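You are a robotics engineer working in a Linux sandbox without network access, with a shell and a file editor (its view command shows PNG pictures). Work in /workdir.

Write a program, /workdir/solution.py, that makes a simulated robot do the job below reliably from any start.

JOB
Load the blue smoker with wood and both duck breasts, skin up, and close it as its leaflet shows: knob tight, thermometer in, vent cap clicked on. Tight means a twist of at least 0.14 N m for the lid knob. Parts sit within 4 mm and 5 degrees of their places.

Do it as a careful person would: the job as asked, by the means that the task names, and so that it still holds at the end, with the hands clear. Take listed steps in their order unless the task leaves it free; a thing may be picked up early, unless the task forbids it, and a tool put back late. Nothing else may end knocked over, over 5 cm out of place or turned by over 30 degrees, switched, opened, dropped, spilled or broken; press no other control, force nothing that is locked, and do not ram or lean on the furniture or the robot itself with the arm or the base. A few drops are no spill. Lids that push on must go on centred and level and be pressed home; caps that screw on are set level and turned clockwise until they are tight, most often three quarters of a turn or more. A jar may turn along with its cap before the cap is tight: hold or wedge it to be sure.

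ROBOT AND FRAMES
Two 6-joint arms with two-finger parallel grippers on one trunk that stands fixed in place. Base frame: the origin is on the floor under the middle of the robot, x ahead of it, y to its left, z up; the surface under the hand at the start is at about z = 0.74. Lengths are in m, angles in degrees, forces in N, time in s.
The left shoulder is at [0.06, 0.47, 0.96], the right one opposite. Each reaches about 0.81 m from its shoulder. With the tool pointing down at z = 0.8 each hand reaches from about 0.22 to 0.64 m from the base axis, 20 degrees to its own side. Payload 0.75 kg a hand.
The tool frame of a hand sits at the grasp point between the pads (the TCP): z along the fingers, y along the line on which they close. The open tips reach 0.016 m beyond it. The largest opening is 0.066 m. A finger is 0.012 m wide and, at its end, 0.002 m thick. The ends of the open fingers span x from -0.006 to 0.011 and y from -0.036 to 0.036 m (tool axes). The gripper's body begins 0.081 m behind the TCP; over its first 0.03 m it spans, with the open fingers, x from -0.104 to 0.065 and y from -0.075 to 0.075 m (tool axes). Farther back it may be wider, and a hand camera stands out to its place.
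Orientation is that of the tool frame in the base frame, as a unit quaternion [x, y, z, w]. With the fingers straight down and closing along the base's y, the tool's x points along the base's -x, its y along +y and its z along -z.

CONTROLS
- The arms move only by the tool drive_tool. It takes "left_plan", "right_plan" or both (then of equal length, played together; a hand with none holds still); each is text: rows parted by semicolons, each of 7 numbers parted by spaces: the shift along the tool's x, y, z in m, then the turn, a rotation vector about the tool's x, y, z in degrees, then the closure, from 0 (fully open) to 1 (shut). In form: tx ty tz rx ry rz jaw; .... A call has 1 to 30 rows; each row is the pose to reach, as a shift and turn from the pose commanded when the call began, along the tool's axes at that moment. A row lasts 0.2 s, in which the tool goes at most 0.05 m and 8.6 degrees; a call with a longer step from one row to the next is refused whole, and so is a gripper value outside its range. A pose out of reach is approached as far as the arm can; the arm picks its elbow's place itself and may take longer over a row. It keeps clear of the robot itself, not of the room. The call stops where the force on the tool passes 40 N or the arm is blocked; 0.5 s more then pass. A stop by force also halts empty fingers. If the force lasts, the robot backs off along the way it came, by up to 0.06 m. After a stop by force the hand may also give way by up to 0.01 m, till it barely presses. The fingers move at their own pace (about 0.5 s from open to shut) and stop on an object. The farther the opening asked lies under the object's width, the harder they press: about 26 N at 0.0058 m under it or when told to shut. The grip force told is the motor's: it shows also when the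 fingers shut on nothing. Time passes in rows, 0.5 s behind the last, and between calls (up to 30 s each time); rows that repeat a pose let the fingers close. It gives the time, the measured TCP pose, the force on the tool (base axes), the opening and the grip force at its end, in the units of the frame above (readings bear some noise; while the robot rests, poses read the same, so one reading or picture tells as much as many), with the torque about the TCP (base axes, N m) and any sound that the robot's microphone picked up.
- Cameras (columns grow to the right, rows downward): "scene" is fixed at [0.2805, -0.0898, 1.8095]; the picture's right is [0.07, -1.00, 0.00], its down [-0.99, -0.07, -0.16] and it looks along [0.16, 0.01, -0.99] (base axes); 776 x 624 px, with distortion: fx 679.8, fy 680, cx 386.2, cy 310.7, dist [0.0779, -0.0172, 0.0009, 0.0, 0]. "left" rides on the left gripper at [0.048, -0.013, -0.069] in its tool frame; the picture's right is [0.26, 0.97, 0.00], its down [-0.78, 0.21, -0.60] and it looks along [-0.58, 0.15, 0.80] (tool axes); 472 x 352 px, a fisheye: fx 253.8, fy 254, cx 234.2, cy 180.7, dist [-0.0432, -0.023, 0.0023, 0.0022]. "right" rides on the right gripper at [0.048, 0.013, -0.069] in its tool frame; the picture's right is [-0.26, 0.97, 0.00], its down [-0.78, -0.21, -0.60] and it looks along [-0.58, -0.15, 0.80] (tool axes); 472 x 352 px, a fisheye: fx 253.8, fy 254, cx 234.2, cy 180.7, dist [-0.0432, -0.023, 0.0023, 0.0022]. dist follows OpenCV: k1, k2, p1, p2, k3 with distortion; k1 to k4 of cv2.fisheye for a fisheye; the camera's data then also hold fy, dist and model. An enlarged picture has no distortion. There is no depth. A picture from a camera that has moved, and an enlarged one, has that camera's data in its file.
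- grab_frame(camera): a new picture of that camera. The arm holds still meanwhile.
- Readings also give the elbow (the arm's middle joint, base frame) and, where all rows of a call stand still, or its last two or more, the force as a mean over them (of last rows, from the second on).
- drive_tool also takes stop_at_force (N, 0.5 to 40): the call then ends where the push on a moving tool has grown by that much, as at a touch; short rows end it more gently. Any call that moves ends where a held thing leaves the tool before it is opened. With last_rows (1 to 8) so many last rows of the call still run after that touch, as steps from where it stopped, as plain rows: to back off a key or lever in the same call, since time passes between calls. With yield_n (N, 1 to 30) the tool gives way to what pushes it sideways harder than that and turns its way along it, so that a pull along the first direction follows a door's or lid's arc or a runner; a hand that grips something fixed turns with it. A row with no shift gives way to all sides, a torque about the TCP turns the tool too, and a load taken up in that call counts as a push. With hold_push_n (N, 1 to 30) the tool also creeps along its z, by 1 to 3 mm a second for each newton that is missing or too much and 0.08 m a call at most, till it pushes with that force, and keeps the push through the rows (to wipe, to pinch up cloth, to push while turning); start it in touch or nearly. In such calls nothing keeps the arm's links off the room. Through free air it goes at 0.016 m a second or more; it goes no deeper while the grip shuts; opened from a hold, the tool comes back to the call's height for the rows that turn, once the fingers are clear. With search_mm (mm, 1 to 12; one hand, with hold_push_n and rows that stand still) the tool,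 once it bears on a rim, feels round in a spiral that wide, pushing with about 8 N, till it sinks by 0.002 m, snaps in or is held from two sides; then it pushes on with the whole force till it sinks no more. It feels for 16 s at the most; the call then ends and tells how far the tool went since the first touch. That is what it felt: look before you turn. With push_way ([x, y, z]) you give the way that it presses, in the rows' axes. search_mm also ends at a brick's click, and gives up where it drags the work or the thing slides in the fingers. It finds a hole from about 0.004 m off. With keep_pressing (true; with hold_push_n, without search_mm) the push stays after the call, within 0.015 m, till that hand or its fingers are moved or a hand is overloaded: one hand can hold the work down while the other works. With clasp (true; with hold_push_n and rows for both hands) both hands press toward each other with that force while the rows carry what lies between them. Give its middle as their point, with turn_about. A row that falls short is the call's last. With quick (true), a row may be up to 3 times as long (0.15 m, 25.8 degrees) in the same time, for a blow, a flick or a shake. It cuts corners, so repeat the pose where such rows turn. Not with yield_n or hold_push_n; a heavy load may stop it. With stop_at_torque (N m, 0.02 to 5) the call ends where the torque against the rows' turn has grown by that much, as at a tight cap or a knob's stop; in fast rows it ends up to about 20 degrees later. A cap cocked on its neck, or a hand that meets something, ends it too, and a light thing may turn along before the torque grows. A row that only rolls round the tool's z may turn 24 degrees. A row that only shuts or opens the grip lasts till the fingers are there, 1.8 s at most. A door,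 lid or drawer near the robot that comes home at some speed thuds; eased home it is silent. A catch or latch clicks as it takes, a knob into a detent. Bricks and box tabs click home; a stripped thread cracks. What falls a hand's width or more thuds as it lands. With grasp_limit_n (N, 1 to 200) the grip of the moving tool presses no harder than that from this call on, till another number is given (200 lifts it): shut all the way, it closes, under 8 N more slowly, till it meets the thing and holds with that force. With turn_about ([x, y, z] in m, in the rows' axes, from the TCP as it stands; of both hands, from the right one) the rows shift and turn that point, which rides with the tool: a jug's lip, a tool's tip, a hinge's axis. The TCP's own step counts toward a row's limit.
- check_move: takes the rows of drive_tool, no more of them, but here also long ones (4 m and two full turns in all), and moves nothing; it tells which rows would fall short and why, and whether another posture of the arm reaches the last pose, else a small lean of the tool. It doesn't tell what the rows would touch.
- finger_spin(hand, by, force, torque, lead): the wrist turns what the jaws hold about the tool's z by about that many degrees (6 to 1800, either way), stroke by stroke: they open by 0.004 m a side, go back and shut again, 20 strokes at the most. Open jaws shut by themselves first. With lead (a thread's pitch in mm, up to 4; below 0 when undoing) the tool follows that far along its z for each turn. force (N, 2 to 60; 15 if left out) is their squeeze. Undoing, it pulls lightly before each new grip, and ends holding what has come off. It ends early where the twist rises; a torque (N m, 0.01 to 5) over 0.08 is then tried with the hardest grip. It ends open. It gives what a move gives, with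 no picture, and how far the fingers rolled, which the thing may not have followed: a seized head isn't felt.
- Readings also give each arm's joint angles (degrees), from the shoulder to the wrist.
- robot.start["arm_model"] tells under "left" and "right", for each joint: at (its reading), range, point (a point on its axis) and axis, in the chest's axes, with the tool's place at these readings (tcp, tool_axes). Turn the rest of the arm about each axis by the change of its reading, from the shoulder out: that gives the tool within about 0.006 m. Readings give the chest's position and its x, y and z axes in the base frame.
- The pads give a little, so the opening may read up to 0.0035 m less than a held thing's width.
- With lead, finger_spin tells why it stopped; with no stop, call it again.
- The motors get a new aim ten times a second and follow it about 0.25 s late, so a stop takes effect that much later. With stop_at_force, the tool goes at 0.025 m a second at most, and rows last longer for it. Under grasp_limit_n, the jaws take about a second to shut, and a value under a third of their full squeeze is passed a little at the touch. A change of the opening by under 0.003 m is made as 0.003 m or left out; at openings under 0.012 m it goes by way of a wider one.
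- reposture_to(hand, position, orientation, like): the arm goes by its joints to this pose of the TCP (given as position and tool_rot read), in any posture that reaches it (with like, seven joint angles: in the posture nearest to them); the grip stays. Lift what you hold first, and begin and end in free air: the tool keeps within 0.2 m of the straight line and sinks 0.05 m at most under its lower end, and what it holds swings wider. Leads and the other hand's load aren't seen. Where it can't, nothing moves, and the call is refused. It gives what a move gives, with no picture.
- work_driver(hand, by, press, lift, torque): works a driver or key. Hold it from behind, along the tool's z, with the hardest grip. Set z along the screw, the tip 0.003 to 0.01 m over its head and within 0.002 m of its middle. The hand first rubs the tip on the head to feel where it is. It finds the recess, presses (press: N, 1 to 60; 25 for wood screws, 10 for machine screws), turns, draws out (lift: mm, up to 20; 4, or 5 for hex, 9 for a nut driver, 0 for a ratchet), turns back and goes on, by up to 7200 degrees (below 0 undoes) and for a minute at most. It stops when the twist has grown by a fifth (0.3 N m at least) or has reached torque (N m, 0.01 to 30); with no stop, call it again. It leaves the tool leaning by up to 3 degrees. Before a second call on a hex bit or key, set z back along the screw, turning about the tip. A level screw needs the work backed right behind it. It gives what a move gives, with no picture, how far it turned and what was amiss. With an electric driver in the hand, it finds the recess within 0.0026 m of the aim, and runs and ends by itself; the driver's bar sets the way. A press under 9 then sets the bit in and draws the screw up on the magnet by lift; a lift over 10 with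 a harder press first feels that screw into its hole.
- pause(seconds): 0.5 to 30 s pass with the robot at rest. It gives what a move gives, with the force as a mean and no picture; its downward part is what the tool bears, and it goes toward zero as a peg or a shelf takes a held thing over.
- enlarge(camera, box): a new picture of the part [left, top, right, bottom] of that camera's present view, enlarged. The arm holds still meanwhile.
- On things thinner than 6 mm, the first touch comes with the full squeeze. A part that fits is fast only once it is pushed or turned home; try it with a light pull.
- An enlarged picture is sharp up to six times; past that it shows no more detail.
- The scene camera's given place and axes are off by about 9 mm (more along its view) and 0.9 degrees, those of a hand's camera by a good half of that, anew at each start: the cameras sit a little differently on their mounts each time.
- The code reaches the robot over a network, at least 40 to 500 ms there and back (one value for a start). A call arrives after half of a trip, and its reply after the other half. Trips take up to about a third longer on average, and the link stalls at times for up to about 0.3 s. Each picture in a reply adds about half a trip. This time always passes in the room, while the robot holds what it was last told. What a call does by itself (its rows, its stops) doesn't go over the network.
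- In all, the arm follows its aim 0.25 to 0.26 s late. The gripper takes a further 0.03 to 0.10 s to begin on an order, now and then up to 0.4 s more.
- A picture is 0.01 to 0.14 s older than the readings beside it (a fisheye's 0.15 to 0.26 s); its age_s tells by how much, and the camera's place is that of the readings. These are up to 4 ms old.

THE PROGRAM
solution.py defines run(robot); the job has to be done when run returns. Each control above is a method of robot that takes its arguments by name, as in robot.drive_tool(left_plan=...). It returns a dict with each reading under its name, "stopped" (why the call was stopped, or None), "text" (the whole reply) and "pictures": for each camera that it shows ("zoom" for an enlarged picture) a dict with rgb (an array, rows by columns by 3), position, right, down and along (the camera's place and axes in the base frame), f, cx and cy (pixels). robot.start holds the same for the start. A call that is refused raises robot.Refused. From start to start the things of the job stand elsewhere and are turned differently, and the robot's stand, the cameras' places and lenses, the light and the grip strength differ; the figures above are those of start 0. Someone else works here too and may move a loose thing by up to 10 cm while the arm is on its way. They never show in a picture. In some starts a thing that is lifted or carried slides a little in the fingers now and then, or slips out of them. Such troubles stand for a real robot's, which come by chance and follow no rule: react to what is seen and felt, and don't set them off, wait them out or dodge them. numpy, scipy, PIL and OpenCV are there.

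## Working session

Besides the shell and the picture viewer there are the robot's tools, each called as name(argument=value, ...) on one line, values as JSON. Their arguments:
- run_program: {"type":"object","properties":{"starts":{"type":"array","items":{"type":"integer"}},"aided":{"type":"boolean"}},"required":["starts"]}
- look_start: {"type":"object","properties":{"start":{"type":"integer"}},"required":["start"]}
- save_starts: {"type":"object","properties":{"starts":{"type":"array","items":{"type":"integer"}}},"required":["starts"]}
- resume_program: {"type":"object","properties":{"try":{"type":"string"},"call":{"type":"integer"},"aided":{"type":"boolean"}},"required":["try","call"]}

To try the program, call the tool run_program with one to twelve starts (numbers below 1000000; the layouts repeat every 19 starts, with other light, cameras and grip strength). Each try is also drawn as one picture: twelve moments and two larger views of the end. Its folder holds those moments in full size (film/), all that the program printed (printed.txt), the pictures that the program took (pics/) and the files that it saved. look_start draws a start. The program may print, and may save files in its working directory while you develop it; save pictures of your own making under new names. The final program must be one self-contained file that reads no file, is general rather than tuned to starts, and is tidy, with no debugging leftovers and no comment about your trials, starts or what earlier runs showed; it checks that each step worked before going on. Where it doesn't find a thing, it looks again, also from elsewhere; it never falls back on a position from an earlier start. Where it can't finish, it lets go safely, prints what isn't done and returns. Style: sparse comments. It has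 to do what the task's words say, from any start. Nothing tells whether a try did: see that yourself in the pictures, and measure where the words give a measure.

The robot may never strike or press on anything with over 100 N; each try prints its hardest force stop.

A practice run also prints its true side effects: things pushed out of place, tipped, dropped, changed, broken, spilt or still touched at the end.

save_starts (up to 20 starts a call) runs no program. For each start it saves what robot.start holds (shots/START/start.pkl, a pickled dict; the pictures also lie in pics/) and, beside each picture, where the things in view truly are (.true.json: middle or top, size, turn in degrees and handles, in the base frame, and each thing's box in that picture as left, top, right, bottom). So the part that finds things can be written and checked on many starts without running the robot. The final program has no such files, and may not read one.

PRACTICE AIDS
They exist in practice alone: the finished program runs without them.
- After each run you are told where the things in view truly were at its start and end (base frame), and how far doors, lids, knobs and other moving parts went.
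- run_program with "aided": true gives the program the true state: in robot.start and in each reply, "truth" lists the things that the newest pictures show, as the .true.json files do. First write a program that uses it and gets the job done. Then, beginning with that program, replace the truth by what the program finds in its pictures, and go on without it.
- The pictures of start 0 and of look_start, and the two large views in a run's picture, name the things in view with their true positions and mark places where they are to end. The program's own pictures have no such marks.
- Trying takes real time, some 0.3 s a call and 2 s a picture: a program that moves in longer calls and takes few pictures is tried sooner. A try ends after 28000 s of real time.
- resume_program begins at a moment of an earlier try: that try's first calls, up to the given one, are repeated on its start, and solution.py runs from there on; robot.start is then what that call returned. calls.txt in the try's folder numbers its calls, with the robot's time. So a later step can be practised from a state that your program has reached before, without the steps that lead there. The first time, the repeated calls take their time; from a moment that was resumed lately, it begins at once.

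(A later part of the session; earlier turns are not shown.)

```bash
cd /workdir; cat src/h_plan.py src/i_hands.py
```

```text
# ---------------------------------------------------------------- grasps and places

class Hold:
    """The tool's pose on a thing, with the fingertips at a point."""

    def __init__(self, point, R, width, room, cost):
        self.point, self.T, self.cost = point, pose(point - R @ TIP, R), cost
        self.width, self.opening, self.release = width, min(OPEN, width + 2 * room), min(OPEN, width + 7)
        self.least = max(1.2, min(width - 4, 0.8 * width))
        self.note = round(yaw_of(R @ DOWN)), round(tilt_of(R @ DOWN)), room  # DEV


def holds(point, widths, lean, tilts=(0,), rooms=(8, 4.5), cost=0):
    """Holds for each direction of the closing line in widths that lean by up to lean and reach down to a point."""
    return [Hold(point + 4.8 * abs(ry(a)[0, 2]) * EZ, rz(yaw) @ rx(tilt) @ ry(-a) @ DOWN, width, room,
                 cost + (a / 20) ** 2 + (tilt / 4) ** 2 + (room < 7))
            for yaw, width in widths.items() for a in range(-(lean // 10) * 5, lean + 1, 5)
            for tilt in tilts for room in rooms]


def coaxial(z):
    """Holds from which the last joint alone turns a knob or dial."""
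    turns = [rz(yaw) @ DOWN for yaw in range(0, 360, 15)]
    return [Hold(R @ TIP + (16 + z) * EZ, R, 36, room, room < 7) for R in turns for room in (8, 4.5)]


def slanted(z, widths, step=10):
    """Holds through a point of a thing's axis from all sides, for when it has tipped over."""
    turns = [(rz(yaw) @ ry(a) @ DOWN, width) for yaw, width in widths.items() for a in range(-175, 180, step)]
    return [Hold(z * EZ + 3 * R[:, 2], R, width, 7, 0) for R, width in turns]


@lru_cache(None)
def behind(sort, heading):
    """Holds with both fingers just behind a thing, to push it toward a heading in its own frame."""
    (z, width, _), kind, back = PUSHES[sort], KINDS[sort], -rz(heading)[:, 0]
    rear, choices = (kind.wire[kind.wire[:, 2] > z - 4] @ back).max() + 2.5, []
    for a, b, yaw in itertools.product(range(-15, 41 if sort == "grid" else 31, 5), range(-20, 21, 5), (90, 270)):
        R = rz(heading + 90) @ rx(a) @ ry(b) @ rz(yaw) @ DOWN
        hand = apply(pose(z * EZ - R @ TIP, R), hand_body(width).wire)
        overhang = -(hand[hand[:, 2] < kind.high[2] + 3] @ back).min()
        if overhang < 40:
            choices.append(Hold((rear + overhang) * back + z * EZ, R, width, 0, (tilt_of(R @ DOWN) / 20) ** 2))
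    return choices


def all_round(width, step=15):
    return dict.fromkeys(range(0, 360, step), width)


SIDEWAYS = 0, -3, 3, -6, 6
BLOCK_WIDTHS, DUCK_WIDTHS = {-3: 26.5, 87: 30.3, 177: 26.5, 267: 30.3}, {0: 50, 180: 50}
HOLDS = {
    "block": holds((0, 0, 3.5), BLOCK_WIDTHS, 30) + holds((0, 0, 7.5), BLOCK_WIDTHS, 30, cost=3),
    "duck": holds((0, 0, 4), DUCK_WIDTHS, 40, SIDEWAYS) + holds((0, 0, 10.2), DUCK_WIDTHS, 40, cost=14),
    "guard": holds((0, 0, 28.5), {90: 12, 270: 12}, 45, SIDEWAYS, (10,)),
    "grid": holds((0, 0, 10), {0: 3, 180: 3}, 45, SIDEWAYS, (10,)),
    "lid": holds((0, 0, 42), all_round(6), 35, rooms=(10,)),
    "knob": coaxial(13) + holds((0, 0, 13), all_round(36, 30), 25, cost=4),
    "cap": holds((0, 0, 5), all_round(24), 0) + holds((0, 0, 5), all_round(24, 30), 25, cost=4),
    "thermometer": holds((0, 0, 41), all_round(36), 0) + holds((0, 0, 41), all_round(36, 30), 25, cost=4),
    "stand": holds((0, 0, 18), {0: 44, 180: 44}, 40),
}
SLANTED = {"block": slanted(8.5, BLOCK_WIDTHS), "cap": slanted(8.5, all_round(24, 45)),
           "knob": slanted(19, all_round(36, 45)), "thermometer": slanted(44.5, all_round(36, 45)),
           "duck": slanted(12, DUCK_WIDTHS, 5)}
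KNOB_RIM, DIAL_RIM = coaxial(13), coaxial(41)
CAP_TOP = holds((0, 0, 17), all_round(0), 0, rooms=(17,))
LONG_WALLS = [hold for x in (-66.5, 66.5) for hold in holds((x, 0, 49.5), {90: 3, 270: 3}, 45, SIDEWAYS, (8,))]
SHORT_WALLS = {z: [hold for y in (-101.5, 101.5) for hold in holds((0, y, z), {0: 3, 180: 3}, 30, SIDEWAYS, (7,))]
               for z in (42, 52)}
BAR_ENDS = [hold for y in (-43, 43) for hold in holds((0, y, 28.5), {90: 12, 270: 12}, 45, SIDEWAYS, (10,))]
# The height and opening of the fingers and the headings for pushing a thing.
PUSHES = {"stand": (22, 40, (90, 270)), "grid": (18, 24, (90, 270)), "duck": (11, 16, (0, 180)),
          "block": (7, 12, range(0, 360, 90)), "knob": (16, 14, range(0, 360, 45))}


def strain(arm, T):
    """What a tool pose costs for being near the end of the arm's reach."""
    q = ik(arm.side, T) if T[2, 2] < -0.33 else None
    if q is None or q[1] > 69 or q[2] < 41 or q[4] < 14 or q[4] > 115 or abs(q[5]) > 162:
        return np.inf
    return (np.maximum(0, [(q[1] - 64) / 3, (65 - q[2]) / 12, (30 - q[4]) / 10, (abs(q[5]) - 140) / 15]) ** 2).sum()


def crowding(T, width, kind, place, layout):
    """What a tool pose costs for being near the thing it takes and those around."""
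    hand = hand_body(round(width))
    if hand.lowest(T) < TABLE + 2 or HOUSING.lowest(T) < TABLE + 8:
        return np.inf
    gap = clearance(hand, T, layout, 8)
    if gap < 2 or hand.gap(T, kind, place, 2) < 1:
        return np.inf
    return (8 - gap) ** 2 / 10 + (14 - hand.gap(T, PLATFORM, np.eye(4), 14)) ** 2 / 25  # the arm shuns its own base


def plan_move(arms, sort, start, goals, before, after, limit=40.0):
    """The cheapest (cost, arm, hold, goal) that takes a thing from start to one of the goals, or None."""
    kind, options, best, picks = KINDS[sort], [], None, {}
    tipped = start is not None and is_tipped(start)

    def effort(arm, T):
        return strain(arm, T) + tipped * ((tilt_of(T @ pose(R=DOWN)) / 30) ** 2 + (20 * T[2, 1]) ** 2)

    for arm, hold in itertools.product(arms, SLANTED.get(sort, []) if tipped else HOLDS[sort]):
        cost = hold.cost + (effort(arm, start @ hold.T) if start is not None else 0)
        if cost < limit:
            options += [(cost + effort(arm, goal @ hold.T), arm, hold, goal) for goal in goals
                        if abs((goal @ hold.T)[2, 1]) < 0.2]
    for cost, arm, hold, goal in sorted(options, key=lambda option: option[0]):
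        if cost >= limit:
            break
        if start is not None:
            if hold not in picks:
                picks[hold] = crowding(start @ hold.T, hold.opening, kind, start, before)
            cost += picks[hold]
        if cost < limit:
            cost += crowding(goal @ hold.T, hold.release, kind, goal, after)
        if cost < limit - 0.2 and (start is None or arm.path(*(raised(T @ hold.T, 70) for T in (start, goal)), 60)):
            best, limit = (cost, arm, hold, goal), cost - 0.3
    return best


def plan_touch(arms, thing, choices, layout):
    """The best (arm, hold) for working on a thing where it is."""
    def cost(option):
        arm, hold = option
        T = thing.place() @ hold.T
        return hold.cost + strain(arm, T) + (8 - clearance(hand_body(round(hold.opening)), T, layout, 8)) ** 2 / 10

    best = min(itertools.product(arms, choices), key=cost)
    if cost(best) == np.inf:
        raise Trouble(f"no hand reaches the {thing.sort}")
    return best


def plan_drag(arms, thing, choices, goal, layout):
    """The (arm, hold, pose) that slides a thing farthest toward a goal with the least strain, or None."""
    start, options, best, limit = thing.place(), [], None, np.inf
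    way = between(start, goal)
    for arm, hold in itertools.product(arms, choices):
        worst = 0
        for share in np.linspace(0, 1, 13):
            worst = max(worst, strain(arm, nudge(start, share * way) @ hold.T))
            if worst == np.inf:
                break
            pushing = (start[:3, :3] @ hold.point)[:2] @ way[:2] < 0
            if share * norm(way[:2]) > 15 or share == 1:
                cost = hold.cost / 2 + worst + 3 * worst ** 2 + 2 * pushing + 25 * (1 - share)
                options.append((cost, arm, hold, nudge(start, share * way)))
    for cost, arm, hold, end in sorted(options, key=lambda option: option[0]):
        for T in (start, end):
            if cost < limit:
                cost += crowding(T @ hold.T, hold.opening, thing.kind, T, layout)
        if cost < limit:
            best, limit = (arm, hold, end), cost
    return best


# ---------------------------------------------------------------- handling

WEIGHTS = {"pan": 12, "lid": 4.6, "guard": 1.8, "duck": 1.6, "stand": 1.3, "grid": 0.7}  # N
GRIPS = {"duck": 5, "cap": 3}  # N; anything else takes the full grip
DEPTHS = {"guard": 17, "grid": 15.5, "lid": 7, "knob": 8, "cap": 10.5, "thermometer": 34}  # from first touch to seat
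RESTS = {"block": 7, "guard": 5, "duck": 7, "knob": 4.2, "cap": 5.2, "thermometer": 17}  # higher is not in the seat
LEVEL = {"grid": 3.5, "lid": 2.6}  # the most tilt in the seat
UNGUIDED, PEGS = ("block", "guard", "duck"), ("knob", "thermometer")


class Hands(Survey):
    """Taking, carrying, sliding and setting down."""

    def confirm(self, arm, thing):
        """Checks a thing from close by; if glare hides it time and again, the scene camera's word has to do."""
        self.belief.blur(thing.name, [0.4, 0.4, 0, 0, 0, 0.4])
        if not self.look(arm, thing)[thing] and thing.misses < 2 and self.in_view(self.shot, thing) > 0.1:
            thing.misses += 1
            raise Trouble(f"the {thing.sort} is not where it was")

    def approach(self, arm, thing, hold):
        """Brings the open hand over a thing; returns what gives the tool pose at a height above the hold."""
        def aim(height=0.0):
            return raised(thing.place() @ hold.T, height)

        trace("GRASP", thing.name, arm.name, hold.note, thing.place()[:3, 3])  # DEV
        planned, arm.hold = thing.place(), hold
        arm.jump(arm.over(aim(), max(915, aim(90)[2, 3])))
        arm.open()
        self.look(arm)
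        arm.jaw = 1 - hold.opening / OPEN
        for height in (55, 22):
            arm.go(aim(height))
            self.confirm(arm, thing)
            if norm(between(planned, thing.place())[:3 if thing.sort in ROUND else 6]) > 20:
                raise Trouble(f"the {thing.sort} stands otherwise than planned")
        return aim

    def enclose(self, arm, thing, hold):
        aim = self.approach(arm, thing, hold)
        arm.go(aim(7), 8)
        arm.settle(aim(7), 1.0)
        if arm.creep(aim())[2] < -4.5:
            for other in HOLDS.get(thing.sort, []):
                other.cost += abs(other.T[:3, 1] @ hold.T[:3, 1])
            raise Trouble(f"the fingers meet something beside the {thing.sort}")
        arm.settle(aim())
        self.look(arm, thing); audit(self, thing, None); trace("  grasp miss", between(aim(), arm.place()))  # DEV

    def grip(self, arm, thing):
        most = arm.hold.width + (7 if thing.sort == "pan" else 3)
        arm.shut(GRIPS.get(thing.sort, 200))
        if arm.width > most and thing.sort in GRIPS:  # a light grip stalls if the fingertips rub on something
            arm.creep(raised(arm.place(), 2.5))
            arm.shut(GRIPS[thing.sort])
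        if not arm.hold.least < arm.width < most:
            raise Trouble(f"the fingers closed to {arm.width:.0f} mm on the {thing.sort}")

    def grasp(self, arm, thing, hold):
        self.enclose(arm, thing, hold)
        self.grip(arm, thing)
        thing.origin, thing.misses = (thing.parent, self.belief[thing.name]), 0
        relative = inv(arm.place()) @ thing.place()
        relative[1, 3] -= apply(relative, hold.point)[1]
        thing.attach(arm, relative, [1.2, 1, 1.2, 1.5, 2, 1.5])
        arm.held = thing

    def mislay(self, thing):
        """Notes that a thing has to be sought somewhere below where it was."""
        T = thing.place()
        floor = heights(apply(T, [thing.kind.middle]), self.layout(thing))[0]
        thing.attach(None, raised(T, floor - thing.kind.lowest(T)), [5] * 6)
        thing.lose()

    def let_go(self, arm, parent, z, shift=2.0, spin=2.0):
        thing, arm.held = arm.held, None
        if parent or tilt_of(thing.place()) < 10:
            thing.rest(parent, z, shift, spin)
        else:
            self.mislay(thing)
        arm.relax()
        arm.open(arm.hold.release)
        ways = [raised(arm.place(), height) for height in (50, 35, 20)]
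        arm.go(next((T for T in ways if arm.joints_for(T) is not None), ways[-1]), 12)
        if thing.found:
            self.look(arm, thing)
            audit(self, thing, thing.parent)  # DEV

    def check_load(self, arm, *things):
        """Looks at how the held thing sits, and at some other things."""
        thing = arm.held
        if arm.width < arm.hold.least:
            raise Trouble(f"the {thing.sort} slipped out")
        self.belief.blur(thing.name, [0.25, 0.1, 0.25, 0.3, 0.5, 0.2])
        shares = self.look(arm, *things)
        if things and thing.kind.size.max() > 100:
            audit(self, thing, things[0])  # DEV
            self.belief.blur(thing.name, [1.5, 1.5, 0.3, 0, 0, 0.8])
            for other, share in self.look_from_above(thing, *things).items():
                shares[other] += share
        for other in things:
            if not shares[other] and self.in_view(self.shot, other) > 0.3:
                other.misses += 1
                raise Trouble(f"the {other.sort} is not where it was")
        if things and not shares[thing] and not thing.unseen:  # after one fresh grip it is set in by feel
            thing.unseen = True
            raise Trouble(f"the {thing.sort} is not seen in the hand")
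        return shares[thing]

    def carry(self, arm, goal, margin):
        """Takes the held thing to a tool pose, as low as what stands on the way allows."""
        thing, start = arm.held, arm.place()
        layout, hand = self.layout(thing), hand_body(round(arm.width))

        def is_clear(tool):
            T = tool @ self.belief[thing.name]
            points = apply(T, thing.kind.wire)
            return (clearance(thing.kind, T, layout, margin) >= margin and clearance(hand, tool, layout, 14) >= 14
                    and (points[:, 2].min() > TABLE + 50 or self.room_at(points) > 15))

        for z in max(start[2, 3], goal[2, 3]) + np.arange(0, 150, 12):
            path = arm.path(at_height(start, z), at_height(goal, z))
            if path and all(is_clear(arm.place(q)) for q in path):
                if z > start[2, 3] + 2:
                    arm.go(at_height(start, z), 15)
                arm.go(at_height(goal, z), 20)
                if z > goal[2, 3] + 2:
                    arm.go(goal, 12)
                return
        raise Trouble(f"there is no way for the {thing.sort}")

    def hover(self, arm, aim, parent, height, via=()):
        """Lifts the held thing and brings it over its place, by way of some points as far as they are in reach."""
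        thing = arm.held
        arm.load = -WEIGHTS.get(thing.sort, 0) * EZ
        arm.go(raised(arm.place(), 22), 8)
        margin = 14 if self.check_load(arm) else 35
        for point in via:
            stop = nudge(aim(height), np.r_[point - (aim() @ self.belief[thing.name])[:2, 3], np.zeros(4)])
            if strain(arm, stop) < np.inf:
                self.carry(arm, stop, margin)
        self.carry(arm, aim(height), margin)
        if parent:
            self.belief.blur(parent.blocks[-1], [0.4, 0.4, 0, 0, 0, 0.2])
        for _ in range(3):
            self.check_load(arm, *[parent] * bool(parent))
            audit(self, thing, parent)  # DEV
            miss = between(arm.place(), aim(height))
            if norm(miss[:2]) < 2.5 and norm(miss[3:]) < 1.5:
                break
            arm.go(aim(height), 8)

    def line_up(self, arm, aim, parent, height):
        """Brings the held thing closely over its place."""
        foot = self.belief[arm.held.name][:3, 3]
        if norm((aim(height) - arm.place())[:3, 3]) > 5:
            arm.go(aim(height), 10)
        for _ in range(3):
            arm.settle(aim(height), point=foot)
            self.check_load(arm, parent)
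            audit(self, arm.held, parent)  # DEV
            if norm(between(arm.place() @ pose(foot), aim(height) @ pose(foot))[[0, 1, 5]]) < 0.9:
                break

    def lower(self, arm, aim, height, stir=0.0, end=-2.5):
        """Sets the held thing down from a height above its place, feeling for it; tells how high it came to rest."""
        foot = self.belief[arm.held.name][:3, 3]
        if stir:
            arm.creep(aim(height - 3), foot, learn=False)
            height -= 11
            miss = arm.creep(aim(height), foot, stir, learn=False)
            trace("  stirred to", round(height, 1), "miss", miss)  # DEV
            if miss[2] < -4:
                return height - miss[2]
        levels, step = np.linspace(height, end, int((height - end) / 6 + 2.6), retstep=True)
        rest = np.inf
        for height in levels[1:]:
            last, rest = rest, height - arm.creep(aim(height), foot, learn=False)[2]
            trace("  lowered to", round(height, 1), "rest", round(rest, 1), between(arm.place() @ pose(foot), aim(height) @ pose(foot)))  # DEV
            if rest > height + 4 and rest > last + 0.6 * step:
                break
        return rest

    def seat(self, arm, aim, parent):
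        """Lowers the held thing into its seat, feeling for the way in."""
        sort = arm.held.sort
        depth, peg = DEPTHS.get(sort, 0), sort in PEGS
        gap = depth + 4.5 + peg if depth else 7
        if sort == "guard":  # its skirts have to pass the ledges first
            self.line_up(arm, aim, parent, 48)
            self.lower(arm, aim, 48, end=gap + 2)
        for stir in (2, 3.5, 2.5, 4.5, 3):
            self.line_up(arm, aim, parent, gap)
            rest = self.lower(arm, aim, gap, stir * (sort not in PEGS + UNGUIDED))
            trace("REST", sort, rest)  # DEV
            if peg and rest > 3:
                arm.press(6, **{"search_mm": 4} if rest > depth - 5 - depth / 10 else {})
                rest = (arm.place() - aim())[2, 3]
                trace("REST after search", rest)  # DEV
            if sort in LEVEL and rest < 5.5:
                self.belief.blur(arm.held.name, [2] * 6)
                self.look(arm)
                trace("LEVEL", sort, round(rest, 1), turn_of(arm.held.place())[:2], round(tilt_of(arm.held.place()), 1)); audit(self, arm.held, parent)  # DEV
                if rest < 4.8 and tilt_of(arm.held.place()) < LEVEL[sort] - 0.4 * rest:
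                    return
            elif rest < RESTS.get(sort, 0):
                if sort in UNGUIDED:
                    self.line_up(arm, aim, parent, max(rest, 0) + 0.5)
                return
            self.belief.blur(parent.blocks[-1], [1, 1, 0, 0, 0, 0.5])
        raise Trouble(f"the {sort} does not go into its seat")

    def put(self, arm, parent, goal, via=()):
        """Carries the held thing to a pose on the table or on another thing and lets it go there."""
        thing = arm.held

        def aim(above=0.0):
            return raised((parent.place() @ goal if parent else goal) @ inv(self.belief[thing.name]), above)

        miss = between(arm.place(), aim())
        if parent and thing.sort in UNGUIDED and norm(miss[:3]) < 9 and norm(miss[3:]) < 12:
            self.check_load(arm, parent)
            self.line_up(arm, aim, parent, 2)
        elif parent:
            self.hover(arm, aim, parent, max(parent.kind.size[2] + 15 - goal[2, 3], 20))
            self.seat(arm, aim, parent)
        else:
            self.hover(arm, aim, None, 22, via)
            self.lower(arm, aim, 22)
        self.let_go(arm, parent, goal[2, 3])

    def set_aside(self, thing, plan, via=()):
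        _, arm, hold, goal = plan
        self.grasp(arm, thing, hold)
        self.put(arm, None, goal, via)

    def drag(self, thing, choices, goal):
        plan = plan_drag(self.arms, thing, choices, goal, self.layout(thing))
        if not plan:
            raise Trouble(f"no hand can slide the {thing.sort}")
        arm, hold, end = plan
        self.grasp(arm, thing, hold)
        aim = end @ inv(self.belief[thing.name])
        arm.load = unit(arm.place()[:3, 3] - aim[:3, 3]) * WEIGHTS[thing.sort]
        with suppress(Trouble):
            way = between(arm.place(), aim)
            if norm(way[:2]) > 40:
                arm.go(nudge(aim, -way * 25 / norm(way[:2])), 10)
            arm.go(aim, 6)
        self.let_go(arm, None, TABLE, 5, 4)

    def shove(self, thing, arm, hold, end):
        """Slides a light thing with the fingers behind it."""
        aim = self.approach(arm, thing, hold)
        arm.go(aim(), 6)
        arm.go(end @ hold.T, 4)
        thing.attach(None, end, [3, 3, 0.3, 0.2, 0.2, 5])
        arm.go(arm.over(arm.place(), TABLE + 120), 10)
        self.look(arm, thing)
```

```bash
cd /workdir; cat src/k_job.py src/z_run.py; cat dev/main_a.py dev/devpre.py
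```

```text
# ---------------------------------------------------------------- making room

TURNS = {"block": (0, 180), "guard": (0, 180), "grid": (0, 180), "knob": range(0, 360, 45), "cap": range(0, 360, 45)}
RIGHTING, FLIPPING = 74, 115  # as far as a hand can tip over next to the table, or with a breast on end


def seats(slot, base, near=None):
    """The poses that fill a slot of a bearer at base, or only the one nearest to a pose."""
    sort, _, y, z = slot
    poses = [base @ flat(0, y, yaw, z) for yaw in TURNS.get(sort, (0,))]
    return poses if near is None else [min(poses, key=lambda T: norm(between(near, T)))]


def all_ways(kind, R, spot):
    return [kind.lying(rz(yaw) @ R, *spot[:3, 3]) for yaw in range(0, 360, 30)]


def righted(thing, T, spot):
    """The poses on a spot in which a thing tipped as at T is turned as far toward upright as a hand can."""
    if thing.sort == "duck":
        turns = [angle * T[:3, 1] for angle in (-FLIPPING, FLIPPING)]
    elif tilt_of(T) > 150:
        turns = [RIGHTING * T[:3, :3] @ rz(a)[:, 0] for a in range(0, 360, 45)]
    else:
        turns = [min(RIGHTING, tilt_of(T)) * unit(np.cross(T[:3, 2], EZ))]
    return [U for vector in turns for U in all_ways(thing.kind, turn(vector) @ T[:3, :3], spot)]


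class Bench(Hands):
    """The pan is too heavy to lift and too far off to load, so it is slid nearer through a cleared lane."""

    bench = home = None

    def choose_bench(self):
        pan = self.things["pan"].place()
        board, grid = (apply(thing.place(), thing.kind.wire)[:, 1] for thing in map(self.things.get, ("board", "grid")))
        start = pan[1, 3]
        y = min(np.clip(grid.max() + 86, 0, 25), board.min() - 84)
        if y - 45 < start < y + 7 and start > -130:
            y = start
        self.bench = flat(298, y, -90)

    def lane(self):
        (x, start), y = self.things["pan"].place()[:2, 3], self.bench[1, 3]
        return Body([box((x - 112, x + 112), (min(y - 80, start), max(y + 76, start + 1)), (TABLE, TABLE + 62)),
                     box((182, max(x, 415)), (y - 80, y + 76), (TABLE, TABLE + 62))]), np.eye(4)

    def delivery(self, thing, spot, layout):
        """What it will cost to bring a thing, or what it bears, from a spot into the smoker."""
        cost, smoker = 0, [(PLATFORM, np.eye(4)), (KINDS["pan"], self.bench)]
        for part in self.things.values():
            slots = [slot for slot in SLOTS if slot[0] == part.sort]
            if slots and part.rides(thing):
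                base = raised(self.bench, 55 * (slots[0][1] == "lid"))
                plan = plan_move(self.arms, part.sort, spot @ inv(thing.place()) @ part.place(),
                                 seats(slots[0], base)[:3], layout + smoker, smoker)
                cost += plan[0] if plan else np.inf
        return cost

    def spots(self, thing, layout, rather_not=()):
        """Free spots on the table near the robot with what they cost, the best first."""
        here, found = thing.place(), []
        yaws = {"guard": (0, -90, 90, 180), "stand": (-90,), "grid": (-90, 90)}.get(thing.sort, (yaw_of(here),))
        for x, y, yaw in itertools.product(range(215, 500 if is_tipped(here) else 440, 15), range(-500, 460, 15), yaws):
            spot = flat(x, y, yaw)
            outline = apply(spot, thing.kind.wire)
            cost = norm((spot - here)[:2, 3]) / 100 + abs(wrap(yaw - yaw_of(here))) / 90
            if outline[:, 0].min() > 200 and self.is_bare(outline):
                gap = min(body.gap_to(apply(inv(T), outline), 40) for body, T in layout)
                if gap > (8 if thing.sort == "guard" else 13):
                    cost += sum(3 * (body.gap_to(apply(inv(T), outline), 40) < 22) for body, T in rather_not)
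                    found.append((cost + ((40 - gap) / 14) ** 2, spot))
        return sorted(found, key=lambda item: item[0])

    def hurdle(self, thing, spot, layout):
        """How high a thing has to be lifted on the straight way to a spot."""
        here = thing.place()
        foot = thing.kind.middle + patch(0, 0, 0, *thing.kind.size[:2] / 2 + 8)
        ends = [apply(T, foot) for T in (here, spot)]
        way = np.linspace(*ends, int(norm(spot[:2, 3] - here[:2, 3]) / 12) + 2)[1:].reshape(-1, 3)
        return max(0, heights(way[way[:, 0] > 185], layout).max() - thing.kind.lowest(here))

    def plan_aside(self, thing, keep_free, movable=(), reserve=False):
        """The best plan to set a thing aside so that it can be fetched later, or None."""
        layout, best, limit = self.layout(thing, *movable), None, 40
        here = thing.place()
        if not (reserve or is_tipped(here) or plan_move(self.arms, thing.sort, here, [here], layout, layout, 80)):
            return None
        loose = [(other.kind, other.place()) for other in movable
                 if clearance(other.kind, other.place(), keep_free) > 12]
        spots = self.spots(thing, layout + keep_free, loose)
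        if is_tipped(here):
            return self.plan_righting(thing, [spot for _, spot in spots[::5]], layout)
        for cost, spot in spots:
            if cost < limit:
                cost += self.hurdle(thing, spot, layout) / 4
            if cost < limit and clearance(thing.kind, spot, layout + keep_free) > 8:
                plan = plan_move(self.arms, thing.sort, None if reserve else here, [spot], layout, layout, limit - cost)
                total = cost + plan[0] + self.delivery(thing, spot, layout) if plan else np.inf
                if total < limit:
                    best, limit = plan, total - 1.5
        return best

    def plan_righting(self, thing, spots, layout):
        """A plan that turns a tipped thing toward upright, or else lays it so that this can be done next."""
        def plan(start, goals):
            return plan_move(self.arms, thing.sort, start, goals, layout, layout, 25)

        T = thing.place()
        direct = thing.sort == "thermometer" and tilt_of(T) < 150  # it can only stand in the lid
        grommet = all_ways(thing.kind, np.eye(3), self.bench @ flat(0, GROMMET, 0, 69))
        plans = [plan(T, righted(thing, T, spot)) for spot in spots[:30] if not direct]
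        if any(plans):
            return min(filter(None, plans), key=lambda option: option[0])
        for spot in spots:
            poses = all_ways(thing.kind, T[:3, :3], spot)
            if plan(T, poses):
                best = plan(T, [U for U in poses if plan(U, grommet if direct else righted(thing, U, spot))])
                if best:
                    return best
        return None

    def clear_lane(self):
        """Takes the next thing out of the pan's way; tells whether there was one."""
        pan, guard, grid = (self.things[name] for name in ("pan", "guard", "grid"))
        small = [thing for thing in self.known() if not thing.parent and not thing.slot
                 and thing.kind.size.max() < (120 if thing.place()[2, 3] < TABLE + 4 else 100)]
        keep_free = [self.lane()]
        in_lane = [thing for thing in small + [grid, guard] if not thing.parent
                   and clearance(thing.kind, thing.place(), keep_free) < (-3 if thing is grid else 10)]
        if guard in in_lane:
            plan = self.plan_aside(guard, keep_free, small, True)
            if plan:
                keep_free.append((guard.kind, plan[3]))
        for thing in small + in_lane:
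            if thing in in_lane or clearance(thing.kind, thing.place(), keep_free) < 10:
                plan = self.plan_aside(thing, keep_free[:1] if thing is guard else keep_free)
                if thing is guard and thing.place()[0, 3] > 500 and (not plan or plan[0] > 9):
                    self.drag(thing, BAR_ENDS, nudge(thing.place(), np.r_[-130, np.zeros(5)]))
                elif plan:
                    self.set_aside(thing, plan)
                elif not self.explored:
                    self.explore()
                else:
                    self.loosen([thing])
                return True
        for thing in small:
            if not is_tipped(thing.place()) and self.delivery(thing, thing.place(), self.layout(thing, pan)) == np.inf:
                plan = self.plan_aside(thing, keep_free)
                if plan:
                    self.set_aside(thing, plan)
                    return True
        return False

    def fetch_pan(self):
        """Does the next step of bringing the pan to where the hands can load it; tells whether there was one."""
        pan = self.things["pan"]
        (x, y), far = pan.place()[:2, 3], pan.place()[0, 3] > 450
        if far or self.bench is None:
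            self.choose_bench()
        goal = self.bench
        if x < goal[0, 3] + 20 and abs(y - goal[1, 3]) < 25 and abs(wrap(yaw_of(pan.place()) + 90)) < 15:
            return False
        if not self.clear_lane():
            if abs(y - goal[1, 3]) > (7 if far else 20):
                board, slant = self.things["board"], 0.15 * abs(y - goal[1, 3])
                nearest = min(x, apply(board.place(), board.kind.wire)[:, 0].max() + 118) if far else goal[0, 3]
                self.drag(pan, LONG_WALLS, flat(np.clip(nearest, x - slant, x + slant), goal[1, 3], -90))
            else:
                self.drag(pan, SHORT_WALLS[52 if self.things["grid"].slot else 42], goal)
        return True

    def stand_is_home(self, shift, spin):
        if self.home is None:
            return True
        miss = between(self.things["stand"].place(), self.home)
        return norm(miss[:2]) < shift and abs(miss[5]) < spin

    def return_stand(self):
        """Carries the stand round the smoker toward where it stood, or shoves it the last bit that no grip allows."""
        stand, pan = self.things["stand"], self.things["pan"]
        here, layout, home = stand.place(), self.layout(stand), self.home
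        yaw = yaw_of(home) + np.clip(wrap(yaw_of(pan.place()) - yaw_of(home), 180), -22, 22)
        shifts = itertools.product(range(-60, 120, 4), range(-160, 161, 20))
        for shift in sorted(shifts, key=lambda shift: np.hypot(shift[0], 3 * shift[1])):
            spot = flat(*home[:2, 3] + shift, yaw)
            way = between(here, spot)
            if clearance(stand.kind, spot, layout) < 2 or norm(way) < 10:
                continue
            if -75 < way[0] < -8 and abs(way[1]) < 11 and abs(way[5]) < 12:
                plan = plan_drag(self.arms, stand, behind("stand", 90 if here[0, 1] < 0 else 270), spot, layout)
                if plan:
                    return self.shove(stand, *plan)
            if stand.kind.gap(spot, pan.kind, pan.place(), 50) > 47:
                plan = plan_move(self.arms, "stand", here, [spot], layout, layout, 8)
                if plan:
                    side = pan.place()[1, 3] + np.clip(here[1, 3] - pan.place()[1, 3], -140, 140)
                    return self.set_aside(stand, plan, [(T[0, 3], side) for T in (here, spot)])
        raise Trouble("no hand can bring the stand back")

    def loosen(self, things):
        """Pushes one of some things straight along the table to where a hand can fetch it."""
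        options = []
        for thing in things:
            here, layout = thing.place(), self.layout(thing)
            if thing.sort not in PUSHES or tilt_of(here) > 5 or here[2, 3] > TABLE + 2:
                continue
            for distance, heading in itertools.product((25, 50, 80), PUSHES[thing.sort][2]):
                track = [here @ pose(s * rz(heading)[:, 0]) for s in np.linspace(8, distance, 8)]
                if (all(clearance(thing.kind, T, layout) > 3 for T in track)
                        and self.room_at(apply(track[-1], thing.kind.wire)) > 5):
                    options.append((self.delivery(thing, track[-1], layout) + distance / 10, thing, heading, track[-1]))
        for cost, thing, heading, goal in sorted(options, key=lambda option: option[0]):
            plan = cost < np.inf and plan_drag(self.arms, thing, behind(thing.sort, heading), goal, self.layout(thing))
            if plan:
                return self.shove(thing, *plan)
        raise Trouble(f"no hand can move the {things[0].sort}")

    def move_aside(self, things):
        """Brings one of some things to where a hand can fetch it."""
        for thing in things:
            plan = self.plan_aside(thing, [])
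            if plan:
                return self.set_aside(thing, plan)
        return self.loosen(things)

    def free_hand(self, arm):
        """Puts down what a hand still holds: where it was, on a free spot or else right below."""
        thing = arm.held
        if thing:
            with suppress(Trouble):
                self.grip(arm, thing)
                self.put(arm, *thing.origin)
        if arm.held:
            with suppress(Trouble):
                self.grip(arm, thing)
                layout = self.layout(thing)
                for _, spot in self.spots(thing, layout):
                    T = spot @ arm.hold.T
                    if strain(arm, T) + crowding(T, arm.hold.release, thing.kind, spot, layout) < 6:
                        self.put(arm, None, spot)
                        break
        if arm.held:
            with suppress(Trouble):
                while arm.width > arm.hold.least and arm.creep(raised(arm.place(), -8), learn=False)[2] > -5:
                    pass
            self.mislay(thing)
            arm.held = None
        if arm.jaw == 1:
            arm.open(max(arm.width + 7, arm.hold.release))


# ---------------------------------------------------------------- the job

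class Job(Bench):
    tight = snapped = False
    latest, twists, returns = None, 0, 0

    def open_slots(self):
        return [slot for slot in SLOTS if all(thing.slot != slot for thing in self.things.values())]

    def strays(self):
        """The things that lie in or on the smoker but not in their places."""
        pan = self.things["pan"]
        return [thing for thing in self.known() if not thing.slot and thing is not pan
                and (abs(apply(inv(pan.place()) @ thing.place(), thing.kind.middle)) < pan.kind.high + 200 * EZ).all()]

    def load(self, slot):
        """Brings the part that is easiest to fetch into a slot, or first to where a hand can fetch it."""
        bearer = self.things[slot[1]]
        strays, plans = self.strays(), []
        parts = [thing for thing in strays or self.known() if thing.sort == slot[0] and not thing.slot]
        if strays:
            parts = sorted(parts, key=lambda thing: norm((thing.place() - seats(slot, bearer.place())[0])[:2, 3]))[:1]
        for thing in parts:
            goals = seats(slot, bearer.place(), thing.place() if thing.parent is bearer else None)
            if is_tipped(thing.place()):
                goals = [goals[0] @ pose(R=rz(a)) for a in range(0, 360, 30) if thing.sort == "thermometer"]
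            layout, ribs = self.layout(thing), (RIBS, self.things["pan"].place())
            plan = plan_move(self.arms, thing.sort, thing.place(), goals, layout + [ribs], layout)
            if plan:
                plans.append((plan, thing))
        if not parts and not strays:
            for thing in self.things.values():
                thing.sought = False
            raise Trouble(f"the {slot[0]} is nowhere to be seen")
        if not plans:
            stand = self.things["stand"]
            return self.move_aside([stand if thing.rides(stand) else thing for thing in parts or strays])
        (_, arm, hold, goal), thing = min(plans, key=lambda item: item[0][0])
        goal = inv(bearer.place()) @ goal
        self.grasp(arm, thing, hold)
        self.put(arm, bearer, goal)
        thing.slot, thing.tries, self.latest = slot, thing.tries + 1, thing.sort
        if thing.sort == "lid":  # it hides the pan, so it stands for the whole smoker from here on
            thing.rest(None, TABLE + slot[3], 1, 0.5)
            thing.kind = CLOSED
            bearer.attach(thing, flat(0, 0, 0, -slot[3]), [0.7, 0.7, 0.2, 0.1, 0.1, 0.4])

    def inspect(self):
        """Measures the parts last put in; one that is off its place has to be put in again."""
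        root = self.things[self.things["pan"].blocks[-1]]
        parts = [thing for thing in self.known() if thing.sort == self.latest and thing.slot and thing is not root]
        shot = self.zoom(apply(root.place(), root.kind.wire), 25)
        self.belief.blur(root.name, [1.5, 1.5, 0, 0, 0, 0.7])
        self.locate(shot, self.scene_camera, ["scene"], root, 0.3)
        for thing in [thing for thing in parts if self.in_view(shot, thing) > 0.3]:
            self.belief.blur(thing.name, [2, 2, 0, 0, 0, 1.5])
            seen = self.locate(shot, self.scene_camera, ["scene"], thing, min(0.4, thing.wanted()))
            T = self.belief[thing.name]
            shift = np.hypot(T[0, 3], T[1, 3] - thing.slot[2])
            spin = abs(wrap(yaw_of(T), 180)) * (thing.sort not in ROUND)
            trace("INSPECT", thing.name, round(seen, 2), T[:3, 3], round(shift, 1), round(spin, 1)); audit(self, thing, thing.parent)  # DEV
            if not seen or shift > min(3.6, 2.3 + 0.3 * thing.tries) or spin > min(4.5, 2.9 + 0.4 * thing.tries):
                print(f"The {thing.sort} is {shift:.1f} mm and {spin:.1f} degrees off its place.")
                thing.slot = None
                if not seen:
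                    thing.lose()
        keep(shot)  # DEV

    def tighten(self):
        """Runs the knob down in long strokes, then turns it on in small steps until the twist is enough."""
        knob = self.things["knob"]
        knob.attach(knob.parent, flat(0, 0, 0, 42), [0.3, 0.3, 1.5, 0.2, 0.2, 1])
        arm, hold = plan_touch(self.arms, knob, KNOB_RIM, self.layout(knob))
        self.enclose(arm, knob, hold)
        arm.relax()
        for _ in range(9):
            arm.roll(-150 - arm.q[5], 20)
            self.grip(arm, knob)
            if not arm.roll(280, 10, stop_at_torque=0.1):
                trace("STROKE stop", arm.q[5], arm.twist())  # DEV
                self.grip(arm, knob)
                for _ in range(15):
                    arm.roll(1.5, 2)
                    trace("  twist", round(arm.q[5], 1), round(arm.twist(), 2))  # DEV
                    if arm.twist() > 0.3:
                        self.tight = True
                        break
            arm.open(hold.opening)
            if self.tight:
                knob.rest(knob.parent, 40, 0.3, 1)
                return self.rise(arm, 930)
        raise Trouble("the knob does not get tight")

    def snap(self):
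        """Presses the cap home with the shut fingers."""
        cap = self.things["cap"]
        arm, hold = plan_touch(self.arms, cap, CAP_TOP, self.layout(cap))
        aim = self.approach(arm, cap, hold)
        arm.shut(200)
        arm.go(aim(5), 8)
        arm.settle(aim(5))
        arm.creep(aim(), learn=False)
        arm.clicked = False
        for force in (10, 16, 23, 30):
            arm.press(force)
            self.snapped = arm.clicked
            if self.snapped:
                cap.rest(cap.parent, 40, 0.3, 1)
                return self.rise(arm, 930)
        raise Trouble("the cap does not click on")

    def square_dial(self):
        """Turns the thermometer in its grommet until its dial reads the right way round."""
        dial = self.things["thermometer"]
        arm, hold = plan_touch(self.arms, dial, DIAL_RIM, self.layout(dial))
        self.enclose(arm, dial, hold)
        angle = yaw_of(self.belief[dial.name])
        arm.roll(np.clip(arm.q[5], -150 - min(angle, 0), 150 - max(angle, 0)) - arm.q[5], 20)
        self.grip(arm, dial)
        arm.roll(angle, 5, stop_at_torque=0.2)
        arm.open(hold.opening)
        self.belief.value[dial.name] = self.belief[dial.name] @ pose(R=rz(-angle))
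        self.rise(arm, 930)

    def step(self):
        """Looks at the table and does what is next; tells whether there was anything to do."""
        for arm in self.arms:
            if not arm.calibrated:
                self.calibrate(arm)
        self.survey()
        if self.home is None and self.things["stand"].origin:
            self.home = self.things["stand"].origin[1]
        if self.latest:
            self.inspect()
        slots = self.open_slots()
        save_state(self, slots[:1])  # DEV
        if not self.things["lid"].slot and self.fetch_pan():
            return True
        if self.things["knob"].slot and not self.tight:
            self.tighten()
        elif self.things["cap"].slot and not self.snapped:
            self.snap()
        elif slots:
            self.load(slots[0])
        elif self.twists < 3 and abs(yaw_of(self.belief["thermometer"])) > 3.3:
            self.twists += 1
            self.square_dial()
        elif self.returns < 7 and not self.stand_is_home(45, 27):
            self.returns += 1
            self.return_stand()
        else:
            return False
        return True

    def left_to_do(self):
        return ([f"put in the {slot[0]}" for slot in self.open_slots()]
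                + ["tighten the knob"] * (not self.tight) + ["click the cap on"] * (not self.snapped)
                + ["put the stand back"] * (not self.stand_is_home(50, 30)))


def do_job(job):
    failures = 0
    for _ in range(80):
        try:
            if not job.step():
                break
            failures = 0
        except Exception as trouble:
            print(f"Setback: {trouble}.")
            trace("!!!", trouble, "" if isinstance(trouble, Trouble) else "BUG " + __import__("traceback").format_exc())  # DEV
            failures += 1
            for arm in job.arms:
                if arm.hold and not arm.parked:
                    arm.hold.cost += 1.5
                with suppress(Exception):
                    job.free_hand(arm)
            if failures > 5:
                break
    with suppress(Exception):
        job.park_arms()
    print("Not done: " + ", ".join(job.left_to_do()) + "." if job.left_to_do() else "The smoker is loaded and closed.")


def run(robot):
    do_job(Job(robot))

def run(robot):
    robot=Spy(robot)
    j=_JOB[0]=load_state(Job,robot,*RESUME) if RESUME else Job(robot)
    do_job(j); trace('END real',round(time.time()-_T0),'cpu',round(time.process_time()))
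import pickle, time, os
np.set_printoptions(precision=1, suppress=True, linewidth=200)
DBG = []; _N = [0]; _TRUTH = []; _T0 = time.time()
NAMES={'smoker pan':'pan','cherry wood block':'block','drip guard':'guard','wire smoker grid':'grid','cured duck breast':'duck','smoker lid':'lid','lid thermometer':'thermometer','lid knob':'knob','vent cap':'cap','thermometer stand':'stand','narrow meat board':'board'}
_CALLS = [0]; _JOB = [None]
def trace(*a):
    with open('trace.txt', 'a') as f: print(_CALLS[0], *a, file=f)
def brief(r):
    t = r['text'].split('\n'); i = [k for k, l in enumerate(t) if l.startswith('chest axes')]
    return ' | '.join(l for l in (t[i[0] + 1:] if i else t) if not l.startswith(('truth', 'stops so far')))[:400]
def mark(shot):
    _N[0] += 1; shot.n = _N[0]; return _N[0]
def keep(shot):
    if shot is None: return
    pickle.dump(dict(lens=shot.lens, T=shot.T, free=np.packbits(shot.free), dbg=[(u, w) for s, u, w in DBG if s is shot], truth=list(_TRUTH), state={t.name: (t.sort, t.place(), t.parent and t.parent.name) for t in _JOB[0].things.values()}, arms=[(a.q, a.width, a.place()) for a in _JOB[0].arms]), open('shot%03d.pkl' % shot.n, 'wb')); DBG.clear()
def tpose(t): return flat(t['centre'][0]*1000, t['centre'][1]*1000, t['yaw'], t['foot_top_z'][0]*1000)
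def true_of(thing):
    c = [t for t in _TRUTH if NAMES.get(t['name']) == thing.sort]
    return min(c, key=lambda t: norm(np.array(t['centre'][:2]) * 1000 - thing.place()[:2, 3])) if c else None
def audit(world, thing, other):
    mid = lambda t: apply(t.place(), [0, 0, t.kind.size[2] / 2])
    a = true_of(thing); b = true_of(other) if isinstance(other, Thing) else None
    if not a: return
    e = mid(thing) - np.array(a['centre']) * 1000; dy = yaw_of(thing.place()) - a['yaw']; rel = ''
    if b:
        e = e - (mid(other) - np.array(b['centre']) * 1000); dy -= yaw_of(other.place()) - b['yaw']
        rel = 'true rel %s yaw %.1f' % (rz(-b['yaw']) @ (np.array(a['centre']) - b['centre']) * 1000 + [0, 0, (other.kind.size[2] - thing.kind.size[2]) / 2], wrap(a['yaw'] - b['yaw']))
    trace('  AUDIT', thing.name, 'vs', other.name if b else 'world', 'err', e, 'yaw %.1f' % wrap(dy, 180), 'tilt est %.1f true' % tilt_of(thing.place()), a['tilt'], rel)
class Spy:
    def __init__(s, robot): s.robot = robot; s.start = robot.start; s.Refused = robot.Refused; _TRUTH[:] = robot.start.get('truth', [])
    def __getattr__(s, name):
        def call(**k):
            r = getattr(s.robot, name)(**k); _CALLS[0] += 1
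            if 'truth' in r and r.get('pictures'): _TRUTH[:] = r['truth']
            return r
        return call
def seed_truth(job, truth, noise=0):
    count = {}
    for t in truth:
        sort = NAMES.get(t['name'])
        if not sort: continue
        count[sort] = count.get(sort, 0) + 1
        name = f'{sort} {count[sort]}' if sort in ('block', 'duck') else sort
        th = job.things[name]; th.attach(None, tpose(t), [1.5, 1.5, .3, .1, .1, 1.5])
    if not job.things['board'].found:
        a, b = (job.things[f'duck {k}'].place() for k in (1, 2)); m = (a + b)[:3, 3] / 2; d = (a - b)[:2, 3] * np.sign(b[1, 3] - a[1, 3])
        th = job.things['board']; th.attach(None, flat(m[0], m[1], np.degrees(np.arctan2(d[1], d[0]))), [1.5, 1.5, .3, .1, .1, 1.5])
    for n in ('cap', 'thermometer'):
        th = job.things[n]; th.rest(job.things['stand'], th.place()[2, 3] - TABLE, .7, 1)
def save_state(job, tag):
    d = dict(calls=_CALLS[0], belief=job.belief.__dict__, things=[(t.name, {k: v for k, v in t.__dict__.items() if k not in ('belief', 'kind', 'parent', 'origin', 'sighting')}, t.parent and t.parent.name) for t in job.things.values()],
             arms=[{k: (v and v.name if k == 'held' else v) for k, v in a.__dict__.items() if k not in ('robot', 'belief', 'reply', 'hold')} for a in job.arms],
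             job={k: v for k, v in job.__dict__.items() if isinstance(v, (np.ndarray, float, int, str)) and k != 'tones'}, lens=job.overview.lens)
    pickle.dump(d, open('state%03d.pkl' % _CALLS[0], 'wb')); trace('STATE', tag)
def load_state(cls, robot, run, call):
    import glob
    d = pickle.load(open(glob.glob('/workdir/runs/%s*/state%03d.pkl' % (run, call))[0], 'rb'))
    robot.start = dict(robot.start, pictures={'scene': d['lens']}); job = cls(robot); job.belief.__dict__.update(d['belief']); job.__dict__.update(d['job']); _CALLS[0] = d['calls']
    for n, v, _ in d['things']: job.things[n].__dict__.update(v)
    every = job.things | {a.name: a for a in job.arms}
    for n, _, p in d['things']: job.things[n].parent = every.get(p)
    if job.things['pan'].parent: job.things['lid'].kind = CLOSED
    for a, v in zip(job.arms, d['arms']): a.__dict__.update(v); a.held = every.get(a.held); a.reply = robot.start
    return job
```

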